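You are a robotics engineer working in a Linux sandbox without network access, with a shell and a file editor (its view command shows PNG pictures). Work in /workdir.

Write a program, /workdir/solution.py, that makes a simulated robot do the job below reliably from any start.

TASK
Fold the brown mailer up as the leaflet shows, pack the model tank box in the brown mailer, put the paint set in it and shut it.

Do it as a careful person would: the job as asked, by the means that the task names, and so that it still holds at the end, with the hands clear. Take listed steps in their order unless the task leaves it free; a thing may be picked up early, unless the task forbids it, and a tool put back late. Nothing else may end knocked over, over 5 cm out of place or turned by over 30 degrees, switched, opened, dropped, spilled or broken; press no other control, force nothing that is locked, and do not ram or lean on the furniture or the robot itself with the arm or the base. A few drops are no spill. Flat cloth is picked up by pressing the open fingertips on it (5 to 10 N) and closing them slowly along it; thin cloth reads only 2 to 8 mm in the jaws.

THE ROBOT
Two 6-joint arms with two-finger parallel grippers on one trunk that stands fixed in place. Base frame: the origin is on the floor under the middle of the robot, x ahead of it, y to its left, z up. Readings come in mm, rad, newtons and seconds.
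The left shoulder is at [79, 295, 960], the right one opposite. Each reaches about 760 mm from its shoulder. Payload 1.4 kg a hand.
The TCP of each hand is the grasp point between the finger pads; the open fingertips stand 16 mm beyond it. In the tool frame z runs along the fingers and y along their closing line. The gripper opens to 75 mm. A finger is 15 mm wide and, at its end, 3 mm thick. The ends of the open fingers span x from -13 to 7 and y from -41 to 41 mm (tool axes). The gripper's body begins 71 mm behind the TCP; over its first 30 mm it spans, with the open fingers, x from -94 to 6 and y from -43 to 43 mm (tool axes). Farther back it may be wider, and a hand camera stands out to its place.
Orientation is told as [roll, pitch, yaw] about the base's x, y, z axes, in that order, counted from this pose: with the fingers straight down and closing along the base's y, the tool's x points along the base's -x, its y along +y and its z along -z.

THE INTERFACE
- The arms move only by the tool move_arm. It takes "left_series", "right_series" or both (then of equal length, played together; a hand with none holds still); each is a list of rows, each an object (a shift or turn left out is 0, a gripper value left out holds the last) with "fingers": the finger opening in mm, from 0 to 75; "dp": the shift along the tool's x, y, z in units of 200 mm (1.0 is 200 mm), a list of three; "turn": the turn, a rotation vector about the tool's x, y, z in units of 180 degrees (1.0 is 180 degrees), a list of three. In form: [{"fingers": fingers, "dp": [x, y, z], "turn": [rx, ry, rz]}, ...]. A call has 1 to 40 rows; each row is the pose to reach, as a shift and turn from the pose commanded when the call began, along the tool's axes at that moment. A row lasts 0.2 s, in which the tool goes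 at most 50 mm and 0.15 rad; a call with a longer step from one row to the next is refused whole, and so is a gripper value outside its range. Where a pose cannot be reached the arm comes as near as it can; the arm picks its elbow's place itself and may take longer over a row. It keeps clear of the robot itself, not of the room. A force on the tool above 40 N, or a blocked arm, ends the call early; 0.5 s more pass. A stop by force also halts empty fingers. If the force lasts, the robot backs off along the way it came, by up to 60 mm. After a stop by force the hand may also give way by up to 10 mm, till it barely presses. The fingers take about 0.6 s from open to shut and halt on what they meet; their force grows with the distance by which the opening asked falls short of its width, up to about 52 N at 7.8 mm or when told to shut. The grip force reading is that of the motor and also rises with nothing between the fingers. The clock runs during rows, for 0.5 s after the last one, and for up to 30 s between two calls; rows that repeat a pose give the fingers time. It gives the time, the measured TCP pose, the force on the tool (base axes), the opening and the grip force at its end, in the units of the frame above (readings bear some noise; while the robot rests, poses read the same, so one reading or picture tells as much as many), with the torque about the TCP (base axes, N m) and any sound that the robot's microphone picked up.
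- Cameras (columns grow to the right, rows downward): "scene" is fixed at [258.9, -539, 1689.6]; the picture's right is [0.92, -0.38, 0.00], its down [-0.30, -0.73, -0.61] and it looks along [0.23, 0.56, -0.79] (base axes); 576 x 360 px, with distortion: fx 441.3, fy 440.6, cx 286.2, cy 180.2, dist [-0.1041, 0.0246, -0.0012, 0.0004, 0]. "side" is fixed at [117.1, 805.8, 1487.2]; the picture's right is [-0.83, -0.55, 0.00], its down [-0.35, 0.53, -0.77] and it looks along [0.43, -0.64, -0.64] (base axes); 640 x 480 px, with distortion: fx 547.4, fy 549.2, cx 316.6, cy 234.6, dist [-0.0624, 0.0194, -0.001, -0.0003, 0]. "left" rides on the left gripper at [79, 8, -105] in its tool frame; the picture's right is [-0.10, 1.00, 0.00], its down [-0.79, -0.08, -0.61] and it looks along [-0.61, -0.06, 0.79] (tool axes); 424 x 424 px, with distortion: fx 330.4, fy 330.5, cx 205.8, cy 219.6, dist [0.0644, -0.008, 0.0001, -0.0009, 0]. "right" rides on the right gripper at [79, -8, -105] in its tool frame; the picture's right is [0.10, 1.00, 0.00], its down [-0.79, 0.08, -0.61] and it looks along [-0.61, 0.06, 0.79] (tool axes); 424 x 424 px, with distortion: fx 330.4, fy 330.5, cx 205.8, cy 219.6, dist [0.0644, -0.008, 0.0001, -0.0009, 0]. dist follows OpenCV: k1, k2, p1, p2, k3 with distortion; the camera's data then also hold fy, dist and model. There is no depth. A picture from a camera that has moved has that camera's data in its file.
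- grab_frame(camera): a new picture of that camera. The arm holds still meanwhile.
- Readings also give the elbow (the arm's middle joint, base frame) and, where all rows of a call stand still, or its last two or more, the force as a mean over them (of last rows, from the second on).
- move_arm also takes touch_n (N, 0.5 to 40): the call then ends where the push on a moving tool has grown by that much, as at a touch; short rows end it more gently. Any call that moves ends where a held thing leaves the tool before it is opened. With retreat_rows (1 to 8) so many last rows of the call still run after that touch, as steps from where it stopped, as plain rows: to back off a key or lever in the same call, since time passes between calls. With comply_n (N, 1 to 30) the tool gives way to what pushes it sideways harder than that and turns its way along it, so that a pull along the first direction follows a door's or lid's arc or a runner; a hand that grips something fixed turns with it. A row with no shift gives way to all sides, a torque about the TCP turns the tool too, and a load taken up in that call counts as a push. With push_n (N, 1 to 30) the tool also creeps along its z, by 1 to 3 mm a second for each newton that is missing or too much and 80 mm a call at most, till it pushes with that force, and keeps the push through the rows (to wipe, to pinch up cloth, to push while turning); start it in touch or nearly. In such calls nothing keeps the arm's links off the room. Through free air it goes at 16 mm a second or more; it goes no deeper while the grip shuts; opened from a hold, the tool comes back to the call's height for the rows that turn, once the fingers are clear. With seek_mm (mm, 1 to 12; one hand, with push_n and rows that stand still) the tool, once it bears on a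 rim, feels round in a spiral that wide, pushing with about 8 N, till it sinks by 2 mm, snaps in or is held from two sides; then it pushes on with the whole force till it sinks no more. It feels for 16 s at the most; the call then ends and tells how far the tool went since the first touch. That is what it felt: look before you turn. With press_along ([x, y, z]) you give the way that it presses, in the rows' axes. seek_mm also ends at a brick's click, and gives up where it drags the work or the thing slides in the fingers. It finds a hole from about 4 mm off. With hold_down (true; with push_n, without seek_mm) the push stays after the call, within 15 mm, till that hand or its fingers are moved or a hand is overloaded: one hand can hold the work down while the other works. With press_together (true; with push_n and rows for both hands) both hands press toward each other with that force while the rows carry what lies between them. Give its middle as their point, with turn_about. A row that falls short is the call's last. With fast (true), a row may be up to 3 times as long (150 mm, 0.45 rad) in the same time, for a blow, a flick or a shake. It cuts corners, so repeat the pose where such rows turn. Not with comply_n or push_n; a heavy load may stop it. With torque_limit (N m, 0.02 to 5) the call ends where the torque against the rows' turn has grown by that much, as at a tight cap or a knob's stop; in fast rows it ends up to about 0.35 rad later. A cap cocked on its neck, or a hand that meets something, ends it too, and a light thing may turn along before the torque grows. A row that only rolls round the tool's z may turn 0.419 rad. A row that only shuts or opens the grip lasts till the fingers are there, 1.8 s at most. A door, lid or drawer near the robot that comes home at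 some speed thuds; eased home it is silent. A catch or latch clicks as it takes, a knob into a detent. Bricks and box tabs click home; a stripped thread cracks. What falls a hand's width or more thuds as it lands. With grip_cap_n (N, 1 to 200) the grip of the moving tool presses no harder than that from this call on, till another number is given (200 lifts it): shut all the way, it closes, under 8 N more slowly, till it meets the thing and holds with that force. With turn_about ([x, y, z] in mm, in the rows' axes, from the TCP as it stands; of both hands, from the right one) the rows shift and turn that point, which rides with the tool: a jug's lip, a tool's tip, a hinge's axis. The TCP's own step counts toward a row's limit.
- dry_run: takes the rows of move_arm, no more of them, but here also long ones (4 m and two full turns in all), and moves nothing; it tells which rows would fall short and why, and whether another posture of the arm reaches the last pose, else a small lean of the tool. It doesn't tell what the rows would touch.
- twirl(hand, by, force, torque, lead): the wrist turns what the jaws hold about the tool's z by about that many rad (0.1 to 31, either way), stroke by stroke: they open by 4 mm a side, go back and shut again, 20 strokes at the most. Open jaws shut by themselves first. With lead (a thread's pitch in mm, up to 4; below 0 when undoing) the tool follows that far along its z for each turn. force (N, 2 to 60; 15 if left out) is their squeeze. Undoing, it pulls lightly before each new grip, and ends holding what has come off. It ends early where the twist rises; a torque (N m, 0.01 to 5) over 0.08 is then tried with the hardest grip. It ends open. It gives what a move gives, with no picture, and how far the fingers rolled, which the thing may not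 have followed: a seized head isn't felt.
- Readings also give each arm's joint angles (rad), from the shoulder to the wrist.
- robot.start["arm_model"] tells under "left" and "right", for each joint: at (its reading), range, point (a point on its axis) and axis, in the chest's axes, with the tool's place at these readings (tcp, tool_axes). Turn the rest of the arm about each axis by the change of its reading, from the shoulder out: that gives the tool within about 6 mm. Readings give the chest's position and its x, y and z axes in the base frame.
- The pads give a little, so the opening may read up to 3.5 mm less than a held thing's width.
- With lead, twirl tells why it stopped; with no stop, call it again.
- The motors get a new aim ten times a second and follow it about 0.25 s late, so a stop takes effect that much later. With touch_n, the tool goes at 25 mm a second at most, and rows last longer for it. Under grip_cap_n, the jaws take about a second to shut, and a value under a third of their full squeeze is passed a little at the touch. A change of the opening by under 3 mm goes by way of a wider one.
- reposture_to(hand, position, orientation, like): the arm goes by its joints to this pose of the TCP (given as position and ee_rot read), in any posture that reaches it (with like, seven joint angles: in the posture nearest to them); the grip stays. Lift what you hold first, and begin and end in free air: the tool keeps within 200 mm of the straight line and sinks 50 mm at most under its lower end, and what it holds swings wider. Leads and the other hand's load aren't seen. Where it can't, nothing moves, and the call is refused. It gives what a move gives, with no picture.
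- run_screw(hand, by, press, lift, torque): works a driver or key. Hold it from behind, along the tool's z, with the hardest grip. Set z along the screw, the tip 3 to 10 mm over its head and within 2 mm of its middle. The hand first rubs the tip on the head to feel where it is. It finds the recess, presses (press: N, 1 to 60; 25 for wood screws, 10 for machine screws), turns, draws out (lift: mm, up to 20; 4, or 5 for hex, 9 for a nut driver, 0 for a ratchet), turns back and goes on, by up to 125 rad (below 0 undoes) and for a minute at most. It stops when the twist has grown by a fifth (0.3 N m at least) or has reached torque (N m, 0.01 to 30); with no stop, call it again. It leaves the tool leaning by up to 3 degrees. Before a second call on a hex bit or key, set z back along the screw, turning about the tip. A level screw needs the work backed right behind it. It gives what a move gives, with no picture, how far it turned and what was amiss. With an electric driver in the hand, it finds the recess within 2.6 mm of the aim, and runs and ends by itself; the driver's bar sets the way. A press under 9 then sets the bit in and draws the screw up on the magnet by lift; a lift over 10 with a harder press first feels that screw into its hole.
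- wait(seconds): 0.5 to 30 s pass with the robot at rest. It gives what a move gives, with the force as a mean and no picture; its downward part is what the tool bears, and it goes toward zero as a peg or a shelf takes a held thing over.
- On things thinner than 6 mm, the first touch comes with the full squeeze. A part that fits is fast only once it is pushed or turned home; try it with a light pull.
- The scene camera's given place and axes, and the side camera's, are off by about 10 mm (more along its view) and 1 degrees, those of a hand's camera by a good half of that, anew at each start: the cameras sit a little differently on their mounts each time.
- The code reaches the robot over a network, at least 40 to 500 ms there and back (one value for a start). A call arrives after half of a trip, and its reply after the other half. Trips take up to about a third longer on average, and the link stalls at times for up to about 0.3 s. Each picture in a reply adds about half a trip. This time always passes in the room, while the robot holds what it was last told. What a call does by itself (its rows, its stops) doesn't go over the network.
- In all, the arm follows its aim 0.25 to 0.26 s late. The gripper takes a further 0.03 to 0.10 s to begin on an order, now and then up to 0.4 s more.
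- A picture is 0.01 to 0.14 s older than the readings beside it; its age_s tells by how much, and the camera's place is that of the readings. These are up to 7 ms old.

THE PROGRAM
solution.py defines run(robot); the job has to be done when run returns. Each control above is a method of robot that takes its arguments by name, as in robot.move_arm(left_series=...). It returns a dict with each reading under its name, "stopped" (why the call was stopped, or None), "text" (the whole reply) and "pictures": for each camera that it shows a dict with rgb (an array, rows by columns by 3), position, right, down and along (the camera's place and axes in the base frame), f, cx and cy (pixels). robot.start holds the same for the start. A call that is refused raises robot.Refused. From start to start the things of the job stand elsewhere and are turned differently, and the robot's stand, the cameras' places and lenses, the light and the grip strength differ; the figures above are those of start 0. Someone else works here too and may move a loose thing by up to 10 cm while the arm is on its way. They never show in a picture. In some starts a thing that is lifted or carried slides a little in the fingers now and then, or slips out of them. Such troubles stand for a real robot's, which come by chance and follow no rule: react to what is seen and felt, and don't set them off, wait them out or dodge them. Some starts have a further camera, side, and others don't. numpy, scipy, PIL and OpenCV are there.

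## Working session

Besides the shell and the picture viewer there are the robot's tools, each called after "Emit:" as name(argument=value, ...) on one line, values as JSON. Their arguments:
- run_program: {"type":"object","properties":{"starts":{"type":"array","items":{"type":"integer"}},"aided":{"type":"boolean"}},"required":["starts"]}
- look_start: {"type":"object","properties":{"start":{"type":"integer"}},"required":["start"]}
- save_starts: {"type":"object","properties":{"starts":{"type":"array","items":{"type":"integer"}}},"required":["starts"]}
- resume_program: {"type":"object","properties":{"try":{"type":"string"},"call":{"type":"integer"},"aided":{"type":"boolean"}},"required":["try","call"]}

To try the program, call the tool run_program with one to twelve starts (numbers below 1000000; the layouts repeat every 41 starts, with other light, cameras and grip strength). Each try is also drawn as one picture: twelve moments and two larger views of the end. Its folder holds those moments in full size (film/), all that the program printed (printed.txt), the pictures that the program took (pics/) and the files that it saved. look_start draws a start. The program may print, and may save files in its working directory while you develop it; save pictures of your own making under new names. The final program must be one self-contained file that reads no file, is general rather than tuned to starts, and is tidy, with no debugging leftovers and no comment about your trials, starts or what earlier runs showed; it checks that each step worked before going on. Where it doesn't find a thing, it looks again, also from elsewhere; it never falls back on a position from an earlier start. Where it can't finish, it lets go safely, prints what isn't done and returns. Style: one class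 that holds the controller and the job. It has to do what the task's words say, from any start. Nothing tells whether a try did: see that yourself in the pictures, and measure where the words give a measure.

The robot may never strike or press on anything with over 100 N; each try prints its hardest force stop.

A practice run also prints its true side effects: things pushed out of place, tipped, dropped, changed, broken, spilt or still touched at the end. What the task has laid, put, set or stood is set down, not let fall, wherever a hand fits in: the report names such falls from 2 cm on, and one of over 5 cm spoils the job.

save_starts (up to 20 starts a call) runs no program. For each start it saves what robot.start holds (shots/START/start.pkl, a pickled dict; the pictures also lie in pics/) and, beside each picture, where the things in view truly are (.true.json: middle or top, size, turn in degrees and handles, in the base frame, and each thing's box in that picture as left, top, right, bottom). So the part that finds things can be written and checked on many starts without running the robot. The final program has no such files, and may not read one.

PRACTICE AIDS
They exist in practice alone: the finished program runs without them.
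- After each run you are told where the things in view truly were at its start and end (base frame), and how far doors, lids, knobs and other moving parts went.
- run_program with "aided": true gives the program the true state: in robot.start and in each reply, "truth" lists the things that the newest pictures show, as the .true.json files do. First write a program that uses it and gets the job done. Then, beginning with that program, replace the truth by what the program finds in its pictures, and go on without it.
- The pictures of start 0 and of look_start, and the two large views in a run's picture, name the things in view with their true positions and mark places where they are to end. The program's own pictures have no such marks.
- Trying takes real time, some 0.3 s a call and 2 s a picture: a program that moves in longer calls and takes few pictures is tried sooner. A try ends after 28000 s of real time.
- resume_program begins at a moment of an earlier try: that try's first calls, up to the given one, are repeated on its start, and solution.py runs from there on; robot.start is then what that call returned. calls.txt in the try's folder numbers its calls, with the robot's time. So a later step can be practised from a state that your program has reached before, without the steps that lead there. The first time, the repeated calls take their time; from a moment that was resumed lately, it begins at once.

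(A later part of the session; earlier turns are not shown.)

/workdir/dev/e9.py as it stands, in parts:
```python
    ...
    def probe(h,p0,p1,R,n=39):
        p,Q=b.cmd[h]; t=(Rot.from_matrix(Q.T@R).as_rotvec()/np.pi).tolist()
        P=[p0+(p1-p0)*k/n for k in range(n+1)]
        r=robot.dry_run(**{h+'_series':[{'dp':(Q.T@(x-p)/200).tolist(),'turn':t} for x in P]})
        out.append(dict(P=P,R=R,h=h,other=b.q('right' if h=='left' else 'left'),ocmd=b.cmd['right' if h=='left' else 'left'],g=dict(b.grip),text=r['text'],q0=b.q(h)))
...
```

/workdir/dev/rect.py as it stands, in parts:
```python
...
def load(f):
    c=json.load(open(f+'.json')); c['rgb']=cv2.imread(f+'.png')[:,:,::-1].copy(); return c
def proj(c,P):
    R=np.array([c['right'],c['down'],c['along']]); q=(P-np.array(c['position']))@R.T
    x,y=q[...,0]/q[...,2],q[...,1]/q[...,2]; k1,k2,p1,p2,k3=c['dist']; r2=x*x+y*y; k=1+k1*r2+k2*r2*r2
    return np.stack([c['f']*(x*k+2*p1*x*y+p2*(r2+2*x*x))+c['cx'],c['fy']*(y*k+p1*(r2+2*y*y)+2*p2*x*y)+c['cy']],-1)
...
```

Emit:
run_program(starts=[6])

```text
start 6: the program ran to its end; ended at 80 s after 373 calls; force stops 0; side effects: none; picture: runs/018_start6/film.png
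truly, at the start (base frame, mm): brown mailer middle [359.0, -21.0, 751.0], turned -83.0 degrees; model tank box middle [369.0, 354.0, 760.0], turned -59.0 degrees; brown mailer inside top [363.0, -20.0, 753.0], turned -83.0 degrees; paint set middle [631.0, -86.0, 758.0], turned -169.0 degrees; brown mailer left wall top middle [342.0, 131.0, 751.0], turned to -0.0 degrees (shut 90.0, open 0.0); brown mailer right front ear middle [292.0, -137.0, 751.0], turned to -0.0 degrees (shut 90.0, open 0.0); brown mailer left inner wall middle [338.0, 164.0, 751.0], turned to -0.0 degrees (shut 90.0, open 0.0); brown mailer left outer wall middle [346.0, 97.0, 751.0], turned to 0.0 degrees (shut 90.0, open 0.0); brown mailer right outer wall middle [373.0, -139.0, 751.0], turned to 0.0 degrees (shut 90.0, open 0.0); brown mailer left front ear middle [267.0, 77.0, 751.0], turned to -0.0 degrees (shut 90.0, open 0.0); brown mailer front wall middle [278.0, -30.0, 751.0], turned to 0.0 degrees (shut 90.0, open 0.0); brown mailer right wall top middle [377.0, -173.0, 751.0], turned to -0.0 degrees (shut 90.0, open 0.0); brown mailer right inner wall middle [381.0, -206.0, 751.0], turned to -0.0 degrees (shut 90.0, open 0.0); brown mailer left back ear middle [427.0, 95.0, 751.0], turned to 0.0 degrees (shut 90.0, open 0.0); brown mailer right back ear middle [452.0, -119.0, 751.0], turned to 0.0 degrees (shut 90.0, open 0.0); brown mailer back wall middle [441.0, -12.0, 751.0], turned to -0.0 degrees (shut 90.0, open 0.0)
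truly, at the end (base frame, mm): brown mailer middle [359.0, -21.0, 751.0], turned -83.0 degrees; model tank box middle [369.0, 354.0, 760.0], turned -59.0 degrees; brown mailer inside top [363.0, -20.0, 753.0], turned -83.0 degrees; paint set middle [631.0, -86.0, 758.0], turned -169.0 degrees; brown mailer back wall middle [441.0, -12.0, 751.0], turned to -0.0 degrees (shut 90.0, open 0.0); brown mailer left back ear middle [427.0, 95.0, 751.0], turned to 0.0 degrees (shut 90.0, open 0.0); brown mailer left outer wall middle [346.0, 97.0, 751.0], turned to 0.0 degrees (shut 90.0, open 0.0); brown mailer front wall middle [278.0, -30.0, 751.0], turned to 0.0 degrees (shut 90.0, open 0.0); brown mailer lid middle [521.0, -2.0, 751.0], turned to -0.0 degrees (shut 90.0, open 0.0); brown mailer left wall top middle [342.0, 131.0, 751.0], turned to -0.0 degrees (shut 90.0, open 0.0); brown mailer right back ear middle [452.0, -119.0, 751.0], turned to 0.0 degrees (shut 90.0, open 0.0); brown mailer left front ear middle [267.0, 77.0, 751.0], turned to -0.0 degrees (shut 90.0, open 0.0); brown mailer right outer wall middle [373.0, -139.0, 751.0], turned to 0.0 degrees (shut 90.0, open 0.0); brown mailer left lid wing middle [510.0, 96.0, 751.0], turned to 0.0 degrees (shut 90.0, open 0.0); brown mailer left inner wall middle [338.0, 164.0, 751.0], turned to -0.0 degrees (shut 90.0, open 0.0); brown mailer right front ear middle [292.0, -137.0, 751.0], turned to -0.0 degrees (shut 90.0, open 0.0)
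truly, parts that move: brown mailer left wall top turns from 90 (shut) to 0 (open) degrees: -0 at the start, -0 to -0 on the way, -0 at the end; brown mailer right front ear turns from 90 (shut) to 0 (open) degrees: -0 at the start, -0 to -0 on the way, -0 at the end; brown mailer left inner wall turns from 90 (shut) to 0 (open) degrees: -0 at the start, -0 to -0 on the way, -0 at the end; brown mailer left outer wall turns from 90 (shut) to 0 (open) degrees: 0 at the start, 0 to 0 on the way, 0 at the end; brown mailer right outer wall turns from 90 (shut) to 0 (open) degrees: 0 at the start, 0 to 0 on the way, 0 at the end; brown mailer left front ear turns from 90 (shut) to 0 (open) degrees: -0 at the start, -0 to -0 on the way, -0 at the end; brown mailer front wall turns from 90 (shut) to 0 (open) degrees: 0 at the start, 0 to 0 on the way, 0 at the end; brown mailer right wall top turns from 90 (shut) to 0 (open) degrees: -0 at the start, -0 to -0 on the way, -0 at the end
36.102856397628784
307.7922122478485
left hand would fall short: row 29, 30, 31, 32, 33, 34, 35, 36, 37, 38, 39, 40 (row 29: the arm would meet the robot's body; short by 10.0 mm and 0.0 rad; no clear posture reaches the last pose from here)
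left hand would fall short: row 28, 29, 30, 31, 32, 33, 34, 35, 36, 37, 38, 39, 40 (row 28: the arm would meet the robot's body; short by 9.0 mm and 0.0 rad; no clear posture reaches the last pose from here)
every row is in reach
left hand would fall short: row 1, 2, 3, 4, 5, 6, 7, 8, 9, 10, 11, 12, 13, 14, 15, 16, 17, 18, 19, 20, 21, 22, 23, 24, 25, 26, 27, 28 (row 1: the arm would meet the robot's body; short by 93.0 mm and 0.384 rad; another posture of the arm reaches the last pose)
left hand would fall short: row 27, 28, 29, 30, 31, 32, 33, 34, 35, 36, 37, 38, 39, 40 (row 27: the arm would meet the other arm; short by 5.0 mm and 0.0 rad; no clear posture reaches the last pose from here; it does with the tool turned by [-0.14, -0.367, 0.349] rad about the base axes)
left hand would fall short: row 19, 20, 21, 22, 23, 24, 25, 26, 27, 28, 29, 30, 31, 32, 33, 34, 35, 36, 37, 38, 39, 40 (row 19: the arm would meet the other arm; short by 8.0 mm and 0.0 rad; no clear posture reaches the last pose from here)
```

```bash
cd /workdir; ls; ls dev runs
```

```text
dev
pics
runs
shots
solution.py
start0
dev:
e1.py
e2.py
e3.py
e4.py
e5.py
e6.py
e7.py
e8.py
e9.py
geom.py
lib0.py
mont.py
rect.py
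rect2.py
survey.py
zoom.py

runs:
004_start6
005_start6
006_start6
007_start6
008_start6
009_start6
010_start6
011_start6
012_start6
013_start6
014_start6
015_start6
016_start6
017_start6
018_start6
```

```bash
cd /workdir; cat dev/lib0.py; cat dev/e8.py; cat dev/e9.py
```

```text
import numpy as np, time, json, pickle, cv2
from scipy.spatial.transform import Rotation as Rot
np.set_printoptions(precision=1, suppress=True, linewidth=200)
R0=np.diag([-1.,1.,-1.])
def rpy2R(r): return Rot.from_euler('xyz',r).as_matrix()@R0
def R2rpy(R): return Rot.from_matrix(R@R0.T).as_euler('xyz')
def ori(roll=0,pitch=0,yaw=0): return rpy2R(np.radians([roll,pitch,yaw]))
class Bot:
    def __init__(s,robot):
        s.r=robot; s.last=robot.start
        s.cmd={h:(np.array(s.last[h+'_position'],float),rpy2R(s.last[h+'_ee_rot'])) for h in('left','right')}
        s.grip={'left':75,'right':75}
    def pose(s,h): return np.array(s.last[h+'_position'],float),rpy2R(s.last[h+'_ee_rot'])
    def go(s,speed=40,hold=0,turn=0.13,**kw):
        paths={h:kw.pop(h) for h in('left','right') if h in kw}
        paths={h:(p if isinstance(p,list) else [p]) for h,p in paths.items()}
        nseg=max(len(p) for p in paths.values())
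        cur={h:(*s.cmd[h],s.grip[h]) for h in paths}; seq={h:[] for h in paths}
        for k in range(nseg):
            tg={}
            for h,p in paths.items():
                w=p[min(k,len(p)-1)]
                tg[h]=(np.array(w[0],float) if w[0] is not None else cur[h][0], w[1] if len(w)>1 and w[1] is not None else cur[h][1], w[2] if len(w)>2 else cur[h][2])
            n=max(max(int(np.ceil(np.linalg.norm(tg[h][0]-cur[h][0])/speed)),int(np.ceil(Rot.from_matrix(cur[h][1].T@tg[h][1]).magnitude()/turn)),1) for h in paths)
            for h in paths:
                rv=Rot.from_matrix(cur[h][1].T@tg[h][1]).as_rotvec()
                for i in range(1,n+1):
                    f=i/n; seq[h].append((cur[h][0]*(1-f)+tg[h][0]*f,cur[h][1]@Rot.from_rotvec(rv*f).as_matrix(),tg[h][2]))
            cur=tg
        for h in paths: seq[h]+= [seq[h][-1]]*hold
        N=len(seq[h])
        for i in range(0,N,40):
            args={}
            for h in paths:
                p0,R=s.cmd[h]
                args[h+'_series']=[{'fingers':float(g),'dp':(R.T@(p-p0)/200).tolist(),'turn':(Rot.from_matrix(R.T@Q).as_rotvec()/np.pi).tolist()} for p,Q,g in seq[h][i:i+40]]
            s.last=s.r.move_arm(**args,**kw)
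            for h in paths:
                p,Q,g=seq[h][i:i+40][-1]; s.cmd[h]=(p,Q); s.grip[h]=g
            bad=[l for l in s.last['text'].split('\n') if 'reach' in l or 'short' in l or 'clear' in l]
            if bad: print('BAD',bad); raise SystemExit
            for l in s.last['text'].split('\n'):
                if not l.startswith(('left','right','chest','clock','stop')): print('TXT',l)
            if s.last['stopped']: 
                print('STOPPED',s.last['stopped']); raise SystemExit
        return s.last
    def rep(s,tag=''):
        for h in('left','right'):
            p,R=s.pose(h)
            print(tag,h,'p',p,'err',p-s.cmd[h][0],'rot',np.degrees(Rot.from_matrix(R@s.cmd[h][1].T).as_rotvec()),'F',np.array(s.last[h+'_contact_force']),'op',s.last[h+'_opening'])
    def truth(s,r=None):
        r=r or s.last
        return {t['name'].replace('brown mailer ',''):t for t in r.get('truth',[])}
    def st(s,tag='',cam=None):
        T=s.truth(s.r.grab_frame(camera=cam) if cam else None)
        m=T.get('brown mailer')
        print(tag,'|',(m['centre'],m['yaw'],m['tilt']) if m else None,{''.join(w[0] for w in n.split()):t['now'] for n,t in T.items() if 'now' in t and abs(t['now'])>0.25})
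        return T
    def frame(s,T):
        m=T['brown mailer']; s.Rm=Rot.from_euler('z',m['yaw'],degrees=True).as_matrix(); s.cm=np.array([*m['centre'][:2],750.])
    def M(s,u,v,z): return s.cm+s.Rm@np.array([u,v,z],float)
    def tool(s,z,y):
        z=s.Rm@np.array(z,float); z/=np.linalg.norm(z); y=s.Rm@np.array(y,float); y-=z*(y@z); y/=np.linalg.norm(y)
        return np.c_[np.cross(y,z),y,z]
    def tip(s,p,R,g=0,off=(0,0,16)): return (s.M(*p)-R@np.array(off,float),R,g)
    def tp(s,h):
        p,R=s.pose(h); return s.Rm.T@(p+R@[0,0,16]-s.cm)
    def tr(s,h,tag=''):
        p,R=s.cmd[h]; print(tag,h,'tip',s.tp(h),'cmd',s.Rm.T@(p+R@[0,0,16]-s.cm),'F',s.Rm.T@np.array(s.last[h+'_contact_force']),'op',s.last[h+'_opening'],[l for l in s.last['text'].split('\n') if 'sound' in l or 'reach' in l or 'click' in l or 'heard' in l])
    def ang(s,n):
        return s.truth().get(n,{}).get('now')
    J6=[0,1,3,4,5,6]
    def fk(s,h,q):
        m=s.r.start['arm_model'][h] if not hasattr(s,'model') else s.model[h]
        R=np.eye(3); t=np.zeros(3); A=[];P=[]
        for j,a in zip(s.J6,q):
            ax=np.array(m['axis'][j]); ax=ax/np.linalg.norm(ax); pt=np.array(m['point'][j])+[0,0,960]
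            A.append(R@ax); P.append(R@pt+t)
            Q=cv2.Rodrigues(ax*(a-m['at'][j]))[0]; t=t+R@(pt-Q@pt); R=R@Q
        p=R@(np.array(m['tcp'])+[0,0,960])+t; A=np.array(A);P=np.array(P)
        return p,R@Rot.from_matrix(np.array(m['tool_axes']).T).as_matrix(),np.vstack([np.cross(A,p-P).T,A.T])
    def q(s,h): return np.array(s.last[h+'_joint angles'])[s.J6]
    def ik(s,h,p,R,q=None):
        q=s.q(h) if q is None else q
        for i in range(30):
            a,Q,J=s.fk(h,q); e=np.r_[p-a,cv2.Rodrigues(R@Q.T)[0].ravel()*200]
            if np.linalg.norm(e)<0.01: break
            Jw=J*np.r_[1,1,1,200,200,200][:,None]; d=np.linalg.solve(Jw.T@Jw+np.eye(6)*10,Jw.T@e); q=q+d/max(1,abs(d).max()/0.4)
        return q
    def stiff(s,h,tag=''):
        q=s.q(h); qc=s.ik(h,*s.cmd[h]); p,R,J=s.fk(h,q); J[:3]/=1000
        tau=J.T@np.r_[s.last[h+'_contact_force'],s.last[h+'_torque']]
        print('ST',tag,h,json.dumps([np.round(q-qc,4).tolist(),np.round(tau,3).tolist(),np.round(p-s.pose(h)[0],1).tolist()]))
    K=np.array([78,75,80,12.5,12.5,10.])
    def push(s,h,w,F,off=(0,0,16)):
        p,R,g=w; q=s.ik(h,p,R); _,_,J=s.fk(h,q); J[:3]/=1000; F=s.Rm@np.array(F,float)
        a,Q,_=s.fk(h,q+J.T@np.r_[F,np.cross(R@np.array(off)/1000,F)]/s.K)
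        return a,Q,g
def run(robot):
    b=Bot(robot); b.frame(b.st())
    Rr=b.tool([-0.8,0,-1],[0,-1,0])
    b.go(right=b.tip((55,0,60),Rr,75))
    b.go(right=b.tip((55,0,15),Rr,75)); b.go(right=[b.tip((55,0,0),Rr,75),b.push('right',b.tip((55,0,3),Rr,75),(0,0,-22))],speed=10)
    g=75; off=np.array([0,38.5,16.]); v=-15
    def RR(a): return b.tool([np.sin(np.radians(a)),0,-np.cos(np.radians(a))],[-1,0,0])
    T=lambda u,z,R: b.tip((u,v,z),R,g,off)
    P=lambda u,z,R,F: b.push('left',T(u,z,R),F,off)
    def tp():
        p,Q=b.pose('left'); return b.Rm.T@(p+Q@off-b.cm)
    def edge(t):
        a=np.radians([t,1.9*t,2.8*t]); L=np.array([61,6.7,59.5]); return -88.3-L@np.cos(a)+1, z0+L@np.sin(a)
    def state():
        a=np.cumsum([b.ang('left outer wall'),b.ang('left wall top'),b.ang('left inner wall')]); z=np.array([61,6.7,59.5])@np.sin(np.radians(a))
        return f'[{a[0]:.0f}/{a[2]:.0f} u{tp()[0]:.0f} z{tp()[2]-z0:.1f} s{tp()[2]-z0-z:.1f}]',z
    b.go(left=T(-224,70,RR(12)))
    for tilt,F,fast in((5,5,0),(25,5,0),(45,5,0),(12,5,1),(35,4,1)):
        R=RR(tilt)
        b.go(left=[T(-226,50,R),T(-222,14,R)]); b.go(left=P(-222,1,R,(0,0,-4)),speed=6); z0=tp()[2]
        b.go(left=[P(-219,z0,R,(2,0,-1.5)),P(-214,z0,R,(F,0,-2))],speed=3); out=[state()[0]]
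        W=lambda t:P(*edge(t),R,(F*np.cos(np.radians(1.6*t))+0.5,0,1.5-F*np.sin(np.radians(1.6*t))))
        for t in ((2,4,4,4,6,8,11,15,20,26) if not fast else (15,26)):
            if fast: b.go(left=[W(x) for x in np.linspace(t-15 if t==15 else 15,t,6)[1:]],speed=15)
            else: b.go(left=W(t),speed=3,hold=8 if t==4 else 0)
            o,z=state(); out.append(o)
            if t>3 and z<3: break
        print(tilt,F,fast,*out)
        b.go(left=T(-240,max(tp()[2],20),R),speed=20); b.st(' rest')
        if z>3:
            b.go(left=[T(-240,120,RR(0)),T(-215,120,RR(0)),T(-215,0,RR(0)),T(-215,50,RR(0))],speed=30); b.st(' flat')
def run(robot):
    b=Bot(robot); rng=np.random.default_rng(0); out=[]
    def probe(h,p0,p1,R,n=39):
        p,Q=b.cmd[h]; t=(Rot.from_matrix(Q.T@R).as_rotvec()/np.pi).tolist()
        P=[p0+(p1-p0)*k/n for k in range(n+1)]
        r=robot.dry_run(**{h+'_series':[{'dp':(Q.T@(x-p)/200).tolist(),'turn':t} for x in P]})
        out.append(dict(P=P,R=R,h=h,other=b.q('right' if h=='left' else 'left'),ocmd=b.cmd['right' if h=='left' else 'left'],g=dict(b.grip),text=r['text'],q0=b.q(h)))
    def rr(sg): return Rot.from_euler('xyz',[sg*rng.uniform(-45,10),rng.uniform(-45,10),0],degrees=True).as_matrix()@ori(0,0,sg*rng.choice([rng.uniform(-110,20),0,-90]))
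    b.go(left=([300,330,930],ori(),75),right=([300,-330,930],ori(),75))
    t=time.time()
    for i in range(50):
        R=rr(1); p0=np.array([400,rng.uniform(-50,250),rng.uniform(760,900)]); probe('left',p0,p0-[300,0,0],R)
    print(time.time()-t)
    for k in range(14):
        R=Rot.from_euler('xyz',[rng.uniform(0,40),rng.uniform(-30,0),0],degrees=True).as_matrix()@ori(0,0,[0,90,45,90,0,70,20][k%7]); g=[75,0][k%2]
        c=np.array([390,0,850.]); b.go(right=(c,R,g),left=([300,330,930],ori(),g))
        for i in range(22):
            d=np.array([rng.uniform(-.5,.3),1,rng.uniform(-.2,.2)]); d/=np.linalg.norm(d); e=c+[rng.uniform(-90,70),0,rng.uniform(-40,70)]
            probe('left',e+d*250,e-d*40,rr(1))
    print(time.time()-t)
    pickle.dump((out,robot.start['arm_model']),open('probe.pkl','wb'))
    for o in out[:3]+out[-3:]: print(o['text'][:300])
```

View /workdir/start0/pics/000_scene.png

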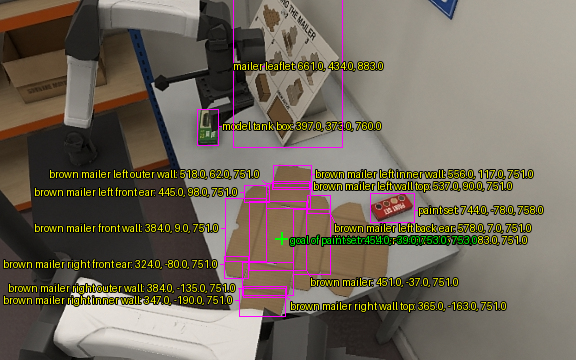

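View /workdir/start0/pics/000_side.png

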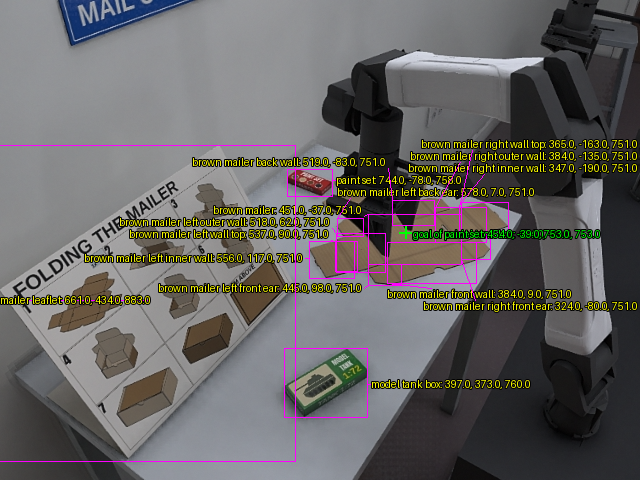

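```bash
cd /workdir; python3 -c "
import pickle,numpy as np
out,m=pickle.load(open('runs/018_start6/probe.pkl','rb'))
print(m['left'])
for o in out[:12]+out[50:75]: print(o['text'][:330].replace('\n',' | ')[-230:])
"; ls runs/018_start6 runs/017_start6/film; cat shots/6/pics/000_side.true.json | head -c 3000
```

```text
{'at': [0.5229, 0.23894, 0.0, 1.62682, 1.27095, 1.56451, 0.52046], 'range': [[-2.58309, 3.01942], [-1.53589, 2.05949], [0.0, 0.0], [0.03491, 3.05433], [-1.53589, 1.53589], [0.03491, 3.10669], [-2.05949, 2.05949]], 'point': [[60.0, 300.0, -40.9], [77.3, 290.0, 0.0], [77.3, 290.0, 0.0], [131.4, 258.8, 256.5], [349.6, 133.0, 242.7], [384.2, 113.1, 168.9], [350.0, 132.6, 133.4]], 'axis': [[0.0, 0.0, -1.0], [0.4995, 0.8663, 0.0], [0.0, 0.0, 0.0], [0.4995, 0.8663, 0.0], [0.4995, 0.8663, 0.0], [0.8663, -0.4994, 0.0049], [-0.0011, 0.0078, 1.0]], 'slides': [False, False, False, False, False, False, False], 'tcp': [306.1, 131.6, 2.4], 'tool_axes': [[-1.0, 0.0025, -0.0011], [0.0025, 1.0, -0.0078], [0.0011, -0.0078, -1.0]]}
left hand would fall short: row 29, 30, 31, 32, 33, 34, 35, 36, 37, 38, 39, 40 (row 29: the arm would meet the robot's body; short by 10.0 mm and 0.0 rad; no clear posture reaches the last pose from here)
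left hand would fall short: row 28, 29, 30, 31, 32, 33, 34, 35, 36, 37, 38, 39, 40 (row 28: the arm would meet the robot's body; short by 9.0 mm and 0.0 rad; no clear posture reaches the last pose from here)
every row is in reach
would fall short: row 20, 21, 22, 23, 24, 25, 26, 27, 28, 29, 30, 31, 32, 33, 34, 35, 36, 37, 38, 39, 40 (row 20: the arm would meet the robot's body; short by 10.0 mm and 0.0 rad; no clear posture reaches the last pose from here)
left hand would fall short: row 29, 30, 31, 32, 33, 34, 35, 36, 37, 38, 39, 40 (row 29: the arm would meet the robot's body; short by 6.0 mm and 0.0 rad; no clear posture reaches the last pose from here)
left hand would fall short: row 30, 31, 32, 33, 34, 35, 36, 37, 38, 39, 40 (row 30: the arm would meet the robot's body; short by 7.0 mm and 0.0 rad; no clear posture reaches the last pose from here)
left hand would fall short: row 26, 27, 28, 29, 30, 31, 32, 33, 34, 35, 36, 37, 38, 39, 40 (row 26: the arm would meet the robot's body; short by 9.0 mm and 0.0 rad; no clear posture reaches the last pose from here)
left hand would fall short: row 28, 29, 30, 31, 32, 33, 34, 35, 36, 37, 38, 39, 40 (row 28: the arm would meet the robot's body; short by 5.0 mm and 0.0 rad; no clear posture reaches the last pose from here)
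left hand would fall short: row 37, 38, 39, 40 (row 37: the arm would meet the robot's body; short by 6.0 mm and 0.0 rad; no clear posture reaches the last pose from here)
4, 15, 16, 17, 18, 19, 20, 21, 22, 23, 24, 25, 26, 27, 28, 29, 30, 31, 32, 33, 34, 35, 36, 37, 38, 39, 40 (row 13: the arm would meet the robot's body; short by 7.0 mm and 0.0 rad; no clear posture reaches the last pose from here)
eft hand would fall short: row 22, 23, 24, 25, 26, 27, 28, 29, 30, 31, 32, 33, 34, 35, 36, 37, 38, 39, 40 (row 22: the arm would meet the robot's body; short by 9.0 mm and 0.0 rad; no clear posture reaches the last pose from here)
all short: row 18, 19, 20, 21, 22, 23, 24, 25, 26, 27, 28, 29, 30, 31, 32, 33, 34, 35, 36, 37, 38, 39, 40 (row 18: the arm would meet the robot's body; short by 4.0 mm and 0.0 rad; no clear posture reaches the last pose from here)
 36, 37, 38, 39, 40 (row 28: joint 4 at its end (1 is at the shoulder); short by 9.0 mm and 0.0 rad; no clear posture reaches the last pose from here; it does with the tool turned by [-0.524, 0.035, 0.052] rad about the base axes)
would fall short: row 39, 40 (row 39: the arm would meet the other arm; short by 7.0 mm and 0.0 rad; no clear posture reaches the last pose from here; it does with the tool turned by [-0.209, -0.14, 0.035] rad about the base axes)
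every row is in reach
ort: row 35, 36, 37, 38, 39, 40 (row 35: the arm would meet the other arm; short by 5.0 mm and 0.0 rad; no clear posture reaches the last pose from here; it does with the tool turned by [0.0, -0.262, 0.07] rad about the base axes)
every row is in reach
3, 34, 35, 36, 37, 38, 39, 40 (row 33: the arm would meet the other arm; short by 8.0 mm and 0.0 rad; no clear posture reaches the last pose from here; it does with the tool turned by [-0.506, 0.0, -0.122] rad about the base axes)
every row is in reach
hand would fall short: row 40 (row 40: the arm would meet the other arm; short by 10.0 mm and 0.0 rad; no clear posture reaches the last pose from here; it does with the tool turned by [-0.262, 0.035, 0.0] rad about the base axes)
3, 34, 35, 36, 37, 38, 39, 40 (row 27: the arm would meet the other arm; short by 4.0 mm and 0.0 rad; no clear posture reaches the last pose from here; it does with the tool turned by [-0.367, -0.367, 0.0] rad about the base axes)
33, 34, 35, 36, 37, 38, 39, 40 (row 26: the arm would meet the other arm; short by 6.0 mm and 0.0 rad; no clear posture reaches the last pose from here; it does with the tool turned by [-0.524, 0.0, 0.052] rad about the base axes)
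, 34, 35, 36, 37, 38, 39, 40 (row 30: the arm would meet the other arm; short by 6.0 mm and 0.0 rad; no clear posture reaches the last pose from here; it does with the tool turned by [0.227, -0.471, 0.035] rad about the base axes)
every row is in reach
and would fall short: row 1, 2, 3, 4, 5, 6, 7, 8, 9, 10, 11, 12, 13, 14, 15, 16, 17, 18, 19, 20, 21, 22 (row 1: the arm would meet the robot's body; short by 41.0 mm and 0.227 rad; another posture of the arm reaches the last pose)
every row is in reach
 row 35, 36, 37, 38, 39, 40 (row 35: the arm would meet the other arm; short by 4.0 mm and 0.0 rad; no clear posture reaches the last pose from here; it does with the tool turned by [-0.489, 0.017, -0.175] rad about the base axes)
34, 35, 36, 37, 38, 39, 40 (row 29: the arm would meet the other arm; short by 8.0 mm and 0.0 rad; no clear posture reaches the last pose from here; it does with the tool turned by [-0.297, -0.367, -0.209] rad about the base axes)
 33, 34, 35, 36, 37, 38, 39, 40 (row 27: the arm would meet the other arm; short by 7.0 mm and 0.0 rad; no clear posture reaches the last pose from here; it does with the tool turned by [0.209, 0.0, 0.175] rad about the base axes)
 fall short: row 38, 39, 40 (row 38: the arm would meet the other arm; short by 9.0 mm and 0.0 rad; no clear posture reaches the last pose from here; it does with the tool turned by [-0.227, -0.122, 0.052] rad about the base axes)
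16, 17, 18, 19, 20, 21, 22, 23, 24, 25, 26, 27, 28, 29, 30, 31, 32, 33, 34, 35, 36, 37, 38, 39, 40 (row 1: joint 4 at its end (1 is at the shoulder); short by 36.0 mm and 0.07 rad; no clear posture reaches the last pose from here)
short: row 36, 37, 38, 39, 40 (row 36: the arm would meet the other arm; short by 10.0 mm and 0.0 rad; no clear posture reaches the last pose from here; it does with the tool turned by [-0.244, 0.0, -0.07] rad about the base axes)
left hand would fall short: row 32, 33, 34, 35, 36, 37, 38, 39, 40 (row 32: the arm would meet the other arm; short by 9.0 mm and 0.0 rad; no clear posture reaches the last pose from here)
 33, 34, 35, 36, 37, 38, 39, 40 (row 32: the arm would meet the other arm; short by 8.0 mm and 0.0 rad; no clear posture reaches the last pose from here; it does with the tool turned by [0.0, -0.524, 0.07] rad about the base axes)
 fall short: row 38, 39, 40 (row 38: the arm would meet the other arm; short by 5.0 mm and 0.0 rad; no clear posture reaches the last pose from here; it does with the tool turned by [-0.087, -0.227, 0.105] rad about the base axes)
34, 35, 36, 37, 38, 39, 40 (row 19: the arm would meet the other arm; short by 10.0 mm and 0.0 rad; no clear posture reaches the last pose from here; it does with the tool turned by [0.017, -0.524, -0.052] rad about the base axes)
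 34, 35, 36, 37, 38, 39, 40 (row 29: the arm would meet the other arm; short by 4.0 mm and 0.0 rad; no clear posture reaches the last pose from here; it does with the tool turned by [-0.367, -0.367, 0.052] rad about the base axes)
runs/017_start6/film:
00_0s.png
01_8s.png
02_21s.png
03_28s.png
04_41s.png
05_48s.png
06_61s.png
07_67s.png
08_79s.png
09_85s.png
10_96s.png
11_99s.png

runs/018_start6:
calls.txt
film
film.png
pics
printed.txt
probe.pkl
solution.py
{"time_s": 0.0, "things": [{"name": "brown mailer", "centre": [359.0, -21.0, 751.0], "size": [176.0, 103.0, 3.0], "yaw": -83.0, "tilt": 0, "foot_top_z": [750.0, 753.0], "box": [258, 304, 340, 402]}, {"name": "model tank box", "centre": [369.0, 354.0, 760.0], "size": [125.0, 54.0, 21.0], "yaw": -59.0, "tilt": 0, "foot_top_z": [750.0, 771.0], "box": [327, 177, 368, 224]}, {"name": "brown mailer inside", "top": [363.0, -20.0, 753.0], "size": [132.0, 76.0], "yaw": -83.0}, {"name": "paint set", "centre": [631.0, -86.0, 758.0], "size": [100.0, 44.0, 17.0], "yaw": -169.0, "tilt": 0, "foot_top_z": [750.0, 767.0], "box": [460, 386, 551, 427]}, {"name": "brown mailer left wall top", "centre": [342.0, 131.0, 751.0], "moves": "turns", "axis": [0.99, 0.11, 0.0], "pivot": [343.0, 127.0, 751.0], "now": -0.0, "shut_open": [90.0, 0.0], "box": [285, 276, 338, 278]}, {"name": "brown mailer right front ear", "centre": [292.0, -137.0, 751.0], "handles": [[297.0, -153.0, 751.0]], "moves": "turns", "axis": [-0.99, -0.11, 0.0], "pivot": [287.0, -115.0, 751.0], "now": -0.0, "shut_open": [90.0, 0.0], "box": [212, 397, 257, 431]}, {"name": "brown mailer left inner wall", "centre": [338.0, 164.0, 751.0], "handles": [[336.0, 186.0, 751.0]], "moves": "turns", "axis": [0.99, 0.11, 0.0], "pivot": [342.0, 134.0, 751.0], "now": -0.0, "shut_open": [90.0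, 0.0], "box": [300, 252, 338, 276]}, {"name": "brown mailer left outer wall", "centre": [346.0, 97.0, 751.0], "moves": "turns", "axis": [0.99, 0.11, 0.0], "pivot": [349.0, 67.0, 751.0], "now": 0.0, "shut_open": [90.0, 0.0], "box": [272, 278, 340, 305]}, {"name": "brown mailer right outer wall", "centre": [373.0, -139.0, 751.0], "moves": "turns", "axis": [-0.99, -0.11, 0.0], "pivot": [369.0, -109.0, 751.0], "now": 0.0, "shut_open": [90.0, 0.0], "box": [251, 400, 339, 447]}, {"name": "brown mailer left front ear", "centre": [267.0, 77.0, 751.0], "handles": [[269.0, 94.0, 751.0]], "moves": "turns", "axis": [0.99, 0.11, 0.0], "pivot": [268.0, 54.0, 751.0], "now": -0.0, "shut_open": [90.0, 0.0], "box": [234, 285, 273, 305]}, {"name": "brown mailer front wall", "centre": [278.0, -30.0, 751.0], "moves": "turns", "axis": [-0.11, 0.99, 0.0], "pivot": [308.0, -27.0, 751.0], "now": 0.0, "shut_open": [90.0, 0.0], "box": [212, 304, 273, 399]}, {"name": "brown mailer right wall top", "centre": [377.0, -173.0, 751.0], "moves": "turns", "axis": [-0.99, -0.11, 0.0], "pivot": [376.0, -169.0, 751.0], "now": -0.0, "shut_open": [90.0, 0.0], "box": [254, 443, 336, 450]}, {"name": "brown mailer right inner wall", "centre": [381.0, -206.0, 751.0], "handles": [[383.0, -228.0, 751.0]], "moves": "turns", "axis": [-0.99, -0.11, 0.0], "pivot": [377.0, -176.0, 751.0], "now": -0.0, "shut_open": [90.0, 0.0], "box": [251, 447, 335, 487]}, {"name": "brown mailer left back ear", "centre": [427.0, 95.0, 751.0], "handles": [[422.0, 111.0, 751.0]], "moves": "turns", "axis": [0.99, 0.11, 0.0], "pivot": [432.0, 73.0, 751.0], "now": 0.0, "shut_open": [90.0, 0.0], "box": [
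```

```bash
cd /workdir; cat dev/rect.py; cat dev/survey.py; cat dev/geom.py | head -60; cat dev/rect2.py | head -80
```

```text
import json,cv2,numpy as np,sys
def load(f):
    c=json.load(open(f+'.json')); c['rgb']=cv2.imread(f+'.png')[:,:,::-1].copy(); return c
def proj(c,P):
    R=np.array([c['right'],c['down'],c['along']]); q=(P-np.array(c['position']))@R.T
    x,y=q[...,0]/q[...,2],q[...,1]/q[...,2]; k1,k2,p1,p2,k3=c['dist']; r2=x*x+y*y; k=1+k1*r2+k2*r2*r2
    return np.stack([c['f']*(x*k+2*p1*x*y+p2*(r2+2*x*x))+c['cx'],c['fy']*(y*k+p1*(r2+2*y*y)+2*p2*x*y)+c['cy']],-1)
def rect(c,ctr,yaw,s=2):
    u,v=np.meshgrid(np.arange(-240,240,1/s),np.arange(290,-140,-1/s)); a=np.radians(yaw)
    P=np.stack([ctr[0]+u*np.cos(a)-v*np.sin(a),ctr[1]+u*np.sin(a)+v*np.cos(a),u*0+753],-1)
    m=proj(c,P).astype(np.float32); return cv2.remap(c['rgb'][:,:,::-1],m[...,0],m[...,1],cv2.INTER_CUBIC)
if __name__=='__main__':
    ims=[]
    for f in ['005_left','006_right','009_left','000_side']:
        im=rect(load('runs/004_start6/pics/'+f),(359,-21),-83,1.6)
        for u in(-88.3,88.3,-149.4,149.4,-215.5,215.5): cv2.line(im,(int((u+240)*1.6),0),(int((u+240)*1.6),2000),(255,0,0),1)
        for v in(-112,-51.5,51.5,112.4,212.1,265.7): cv2.line(im,(0,int((290-v)*1.6)),(2000,int((290-v)*1.6)),(255,0,0),1)
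        ims.append(im)
    cv2.imwrite('/tmp/m.png',np.vstack([np.hstack(ims[:2]),np.hstack(ims[2:])]))
import json,glob,pickle,numpy as np,cv2
for s in range(40):
    th={}
    for f in glob.glob(f'shots/{s}/pics/*.true.json'):
        for t in json.load(open(f))['things']: th[t['name']]=t
    d=pickle.load(open(f'shots/{s}/start.pkl','rb'))
    out=[f'{s:2d}']
    for n in th:
        t=th[n]
        if 'size' in t and 'inside' not in n: out.append(f"{n[:8]} {[int(x) for x in t['centre']]} {[int(x) for x in t['size']]} {t['yaw']:.0f}|")
    print(' '.join(sorted(out)), list(d['pictures']))
ims=[cv2.imread(f'shots/{s}/pics/000_scene.png') for s in range(40)]
for k in range(0,40,12):
    g=ims[k:k+12]
    g=[cv2.putText(cv2.resize(i,(576,360)),str(k+j),(5,25),0,1,(0,255,255),2) for j,i in enumerate(g)]
    while len(g)<12: g.append(g[0]*0)
    cv2.imwrite(f'/tmp/m{k}.png',np.vstack([np.hstack(g[i:i+3]) for i in range(0,12,3)]))
import json,glob,pickle,numpy as np,cv2,collections,os
acc=collections.defaultdict(lambda: collections.defaultdict(list))
for s in sorted(int(x) for x in os.listdir('shots')):
    th={}
    for f in glob.glob(f'shots/{s}/pics/*.true.json'):
        for t in json.load(open(f))['things']: th[t['name']]=t
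    m=th['brown mailer']; a=np.radians(m['yaw']); R=np.array([[np.cos(a),-np.sin(a),0],[np.sin(a),np.cos(a),0],[0,0,1]]); c=np.array(m['centre']); c[2]=750
    if s>=40: print(s,m['centre'],m['yaw'],th['model tank box']['centre'],th['paint set']['centre'])
    for n,t in th.items():
        if n.startswith('brown mailer '):
            for k in ['centre','pivot','top']:
                if k in t: acc[n][k].append((np.array(t[k])-c)@R)
            if 'handles' in t: acc[n]['h'].append((np.array(t['handles'][0])-c)@R)
            if 'axis' in t: acc[n]['axis'].append(np.array(t['axis'])@R); acc[n]['so'].append(t['shut_open'])
for n in sorted(acc):
    print(n[13:],len(acc[n].get('centre',[])),{k:np.round(np.mean(v,0),1).tolist() for k,v in acc[n].items() if len(v)})
for s in range(41):
    d=pickle.load(open(f'shots/{s}/start.pkl','rb'))
    print(s,d['left_position'],d['right_position'],d['chest position'],[ (c,p['position'].round().tolist(),p['f'],p['rgb'].shape[:2]) for c,p in d['pictures'].items() if c in('scene','side')], d['pictures']['left']['f'])
from rect import *
from scipy.optimize import least_squares
from scipy.spatial.transform import Rotation as Rot
from scipy.ndimage import map_coordinates,gaussian_filter
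def W(uv,ctr=(359,-21),yaw=-83):
    a=np.radians(yaw);u,v=uv[...,0],uv[...,1]; return np.stack([ctr[0]+u*np.cos(a)-v*np.sin(a),ctr[1]+u*np.sin(a)+v*np.cos(a),u*0+753],-1)
def adj(c,x):
    d=dict(c); R=Rot.from_rotvec(x[:3]/300).as_matrix(); d['position']=np.array(c['position'])+x[3:]
    for k in('right','down','along'): d[k]=R@np.array(c[k])
    return d
L=[((-80,v),(80,v)) for v in(-51.5,51.5)]+[((-70,v),(70,v)) for v in (112.4,212.1)]+[((u,-45),(u,45)) for u in(-88.3,88.3)]+[((u,-60),(u,-105)) for u in(-85,85)]+[((u,60),(u,105)) for u in(-85,85)]+[((u,120),(u,205)) for u in(-77.2,77.2)]
ims=[]
for f,off in [('005_left',(0,5)),('009_left',(5,5)),('000_side',(4,15)),('006_right',(-3,-11))]:
    c=load('runs/004_start6/pics/'+f); g=gaussian_filter(c['rgb'][:,:,0].astype(float),1); br=(c['rgb'][:,:,0].astype(int)-c['rgb'][:,:,2]>25)
    o=W(np.array(off,float))-W(np.zeros(2)); x=np.r_[0,0,0,-o]
    for rng in (6,5,3,2):
        P=[];Q=[];N=[]; d=adj(c,x)
        for a,b in L:
            a,b=np.array(a,float),np.array(b,float); n=np.array([b[1]-a[1],a[0]-b[0]])/np.linalg.norm(b-a)
            for t in np.linspace(0,1,12):
                p=a+(b-a)*t; s=np.arange(-rng-2,rng+2.01,.25); px=proj(d,W(p+s[:,None]*n))
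                if not map_coordinates(br,px[:,::-1].T,order=0).all(): continue
                v=gaussian_filter(map_coordinates(g,px[:,::-1].T,order=1),3); i=v[8:-8].argmin()+8
                nn=proj(d,W(b))-proj(d,W(a)); P.append(p);Q.append(px[i]);N.append(np.array([nn[1],-nn[0]])/np.linalg.norm(nn))
        P,Q,N=map(np.array,(P,Q,N))
        r=least_squares(lambda x:np.r_[((proj(adj(c,x),W(P))-Q)*N).sum(1),x*0.02],x,loss='soft_l1',f_scale=.5); x=r.x
    print(f,np.degrees(x[:3]/300).round(2),x[3:].round(1),len(P),np.median(abs(r.fun)))
    im=rect(adj(c,x),(359,-21),-83,4)
    if f=='006_right': im=im[:,::-1].copy()
    ims.append(im)
for k,im in enumerate(ims):
    for u in range(-240,240,10): cv2.line(im,((u+240)*4,0),((u+240)*4,2000),(255,0,0) if u%50==0 else (255,200,150),1)
    for v in range(-140,290,10): cv2.line(im,(0,(290-v)*4),(2000,(290-v)*4),(255,0,0) if v%50==0 else (255,200,150),1)
cv2.imwrite('/tmp/m.png',np.hstack([ims[0][40:1680,40:1020],ims[2][40:1680,300:1020]]))
```

```bash
cd /workdir/dev; cat > top.py <<'E'
from rect import *
import glob
def top(c,s=0.4):
    y,x=np.meshgrid(np.arange(650,-450,-1/s),np.arange(900,100,-1/s))
    P=np.stack([x,y,x*0+750],-1); m=proj(c,P).astype(np.float32)
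    return cv2.remap(c['rgb'][:,:,::-1],m[...,0],m[...,1],cv2.INTER_LINEAR)
ims=[]
for s in range(int(sys.argv[1]),int(sys.argv[2])):
    a=top(load(f'../shots/{s}/pics/000_scene')); b=top(load(f'../shots/{s}/pics/000_side'))
    ga,gb=a.max(2).astype(int),b.max(2).astype(int)
    im=np.where(((ga<60)&(gb>ga))[...,None],b,a).copy()
    for x in range(200,900,100): cv2.line(im,(0,int((900-x)*.4)),(8,int((900-x)*.4)),(0,255,255),1)
    cv2.line(im,(0,240),(440,240),(0,200,0),1); cv2.line(im,(260,0),(260,320),(0,200,0),1)
    cv2.putText(im,str(s),(10,20),0,.7,(0,255,255),2); ims.append(im)
while len(ims)%4: ims.append(ims[0]*0)
cv2.imwrite('/tmp/m.png',np.vstack([np.hstack(ims[i:i+4]) for i in range(0,len(ims),4)]))
E
python3 top.py 0 20; cp /tmp/m.png /tmp/m1.png; python3 top.py 20 41
```

```text
(no output)
```

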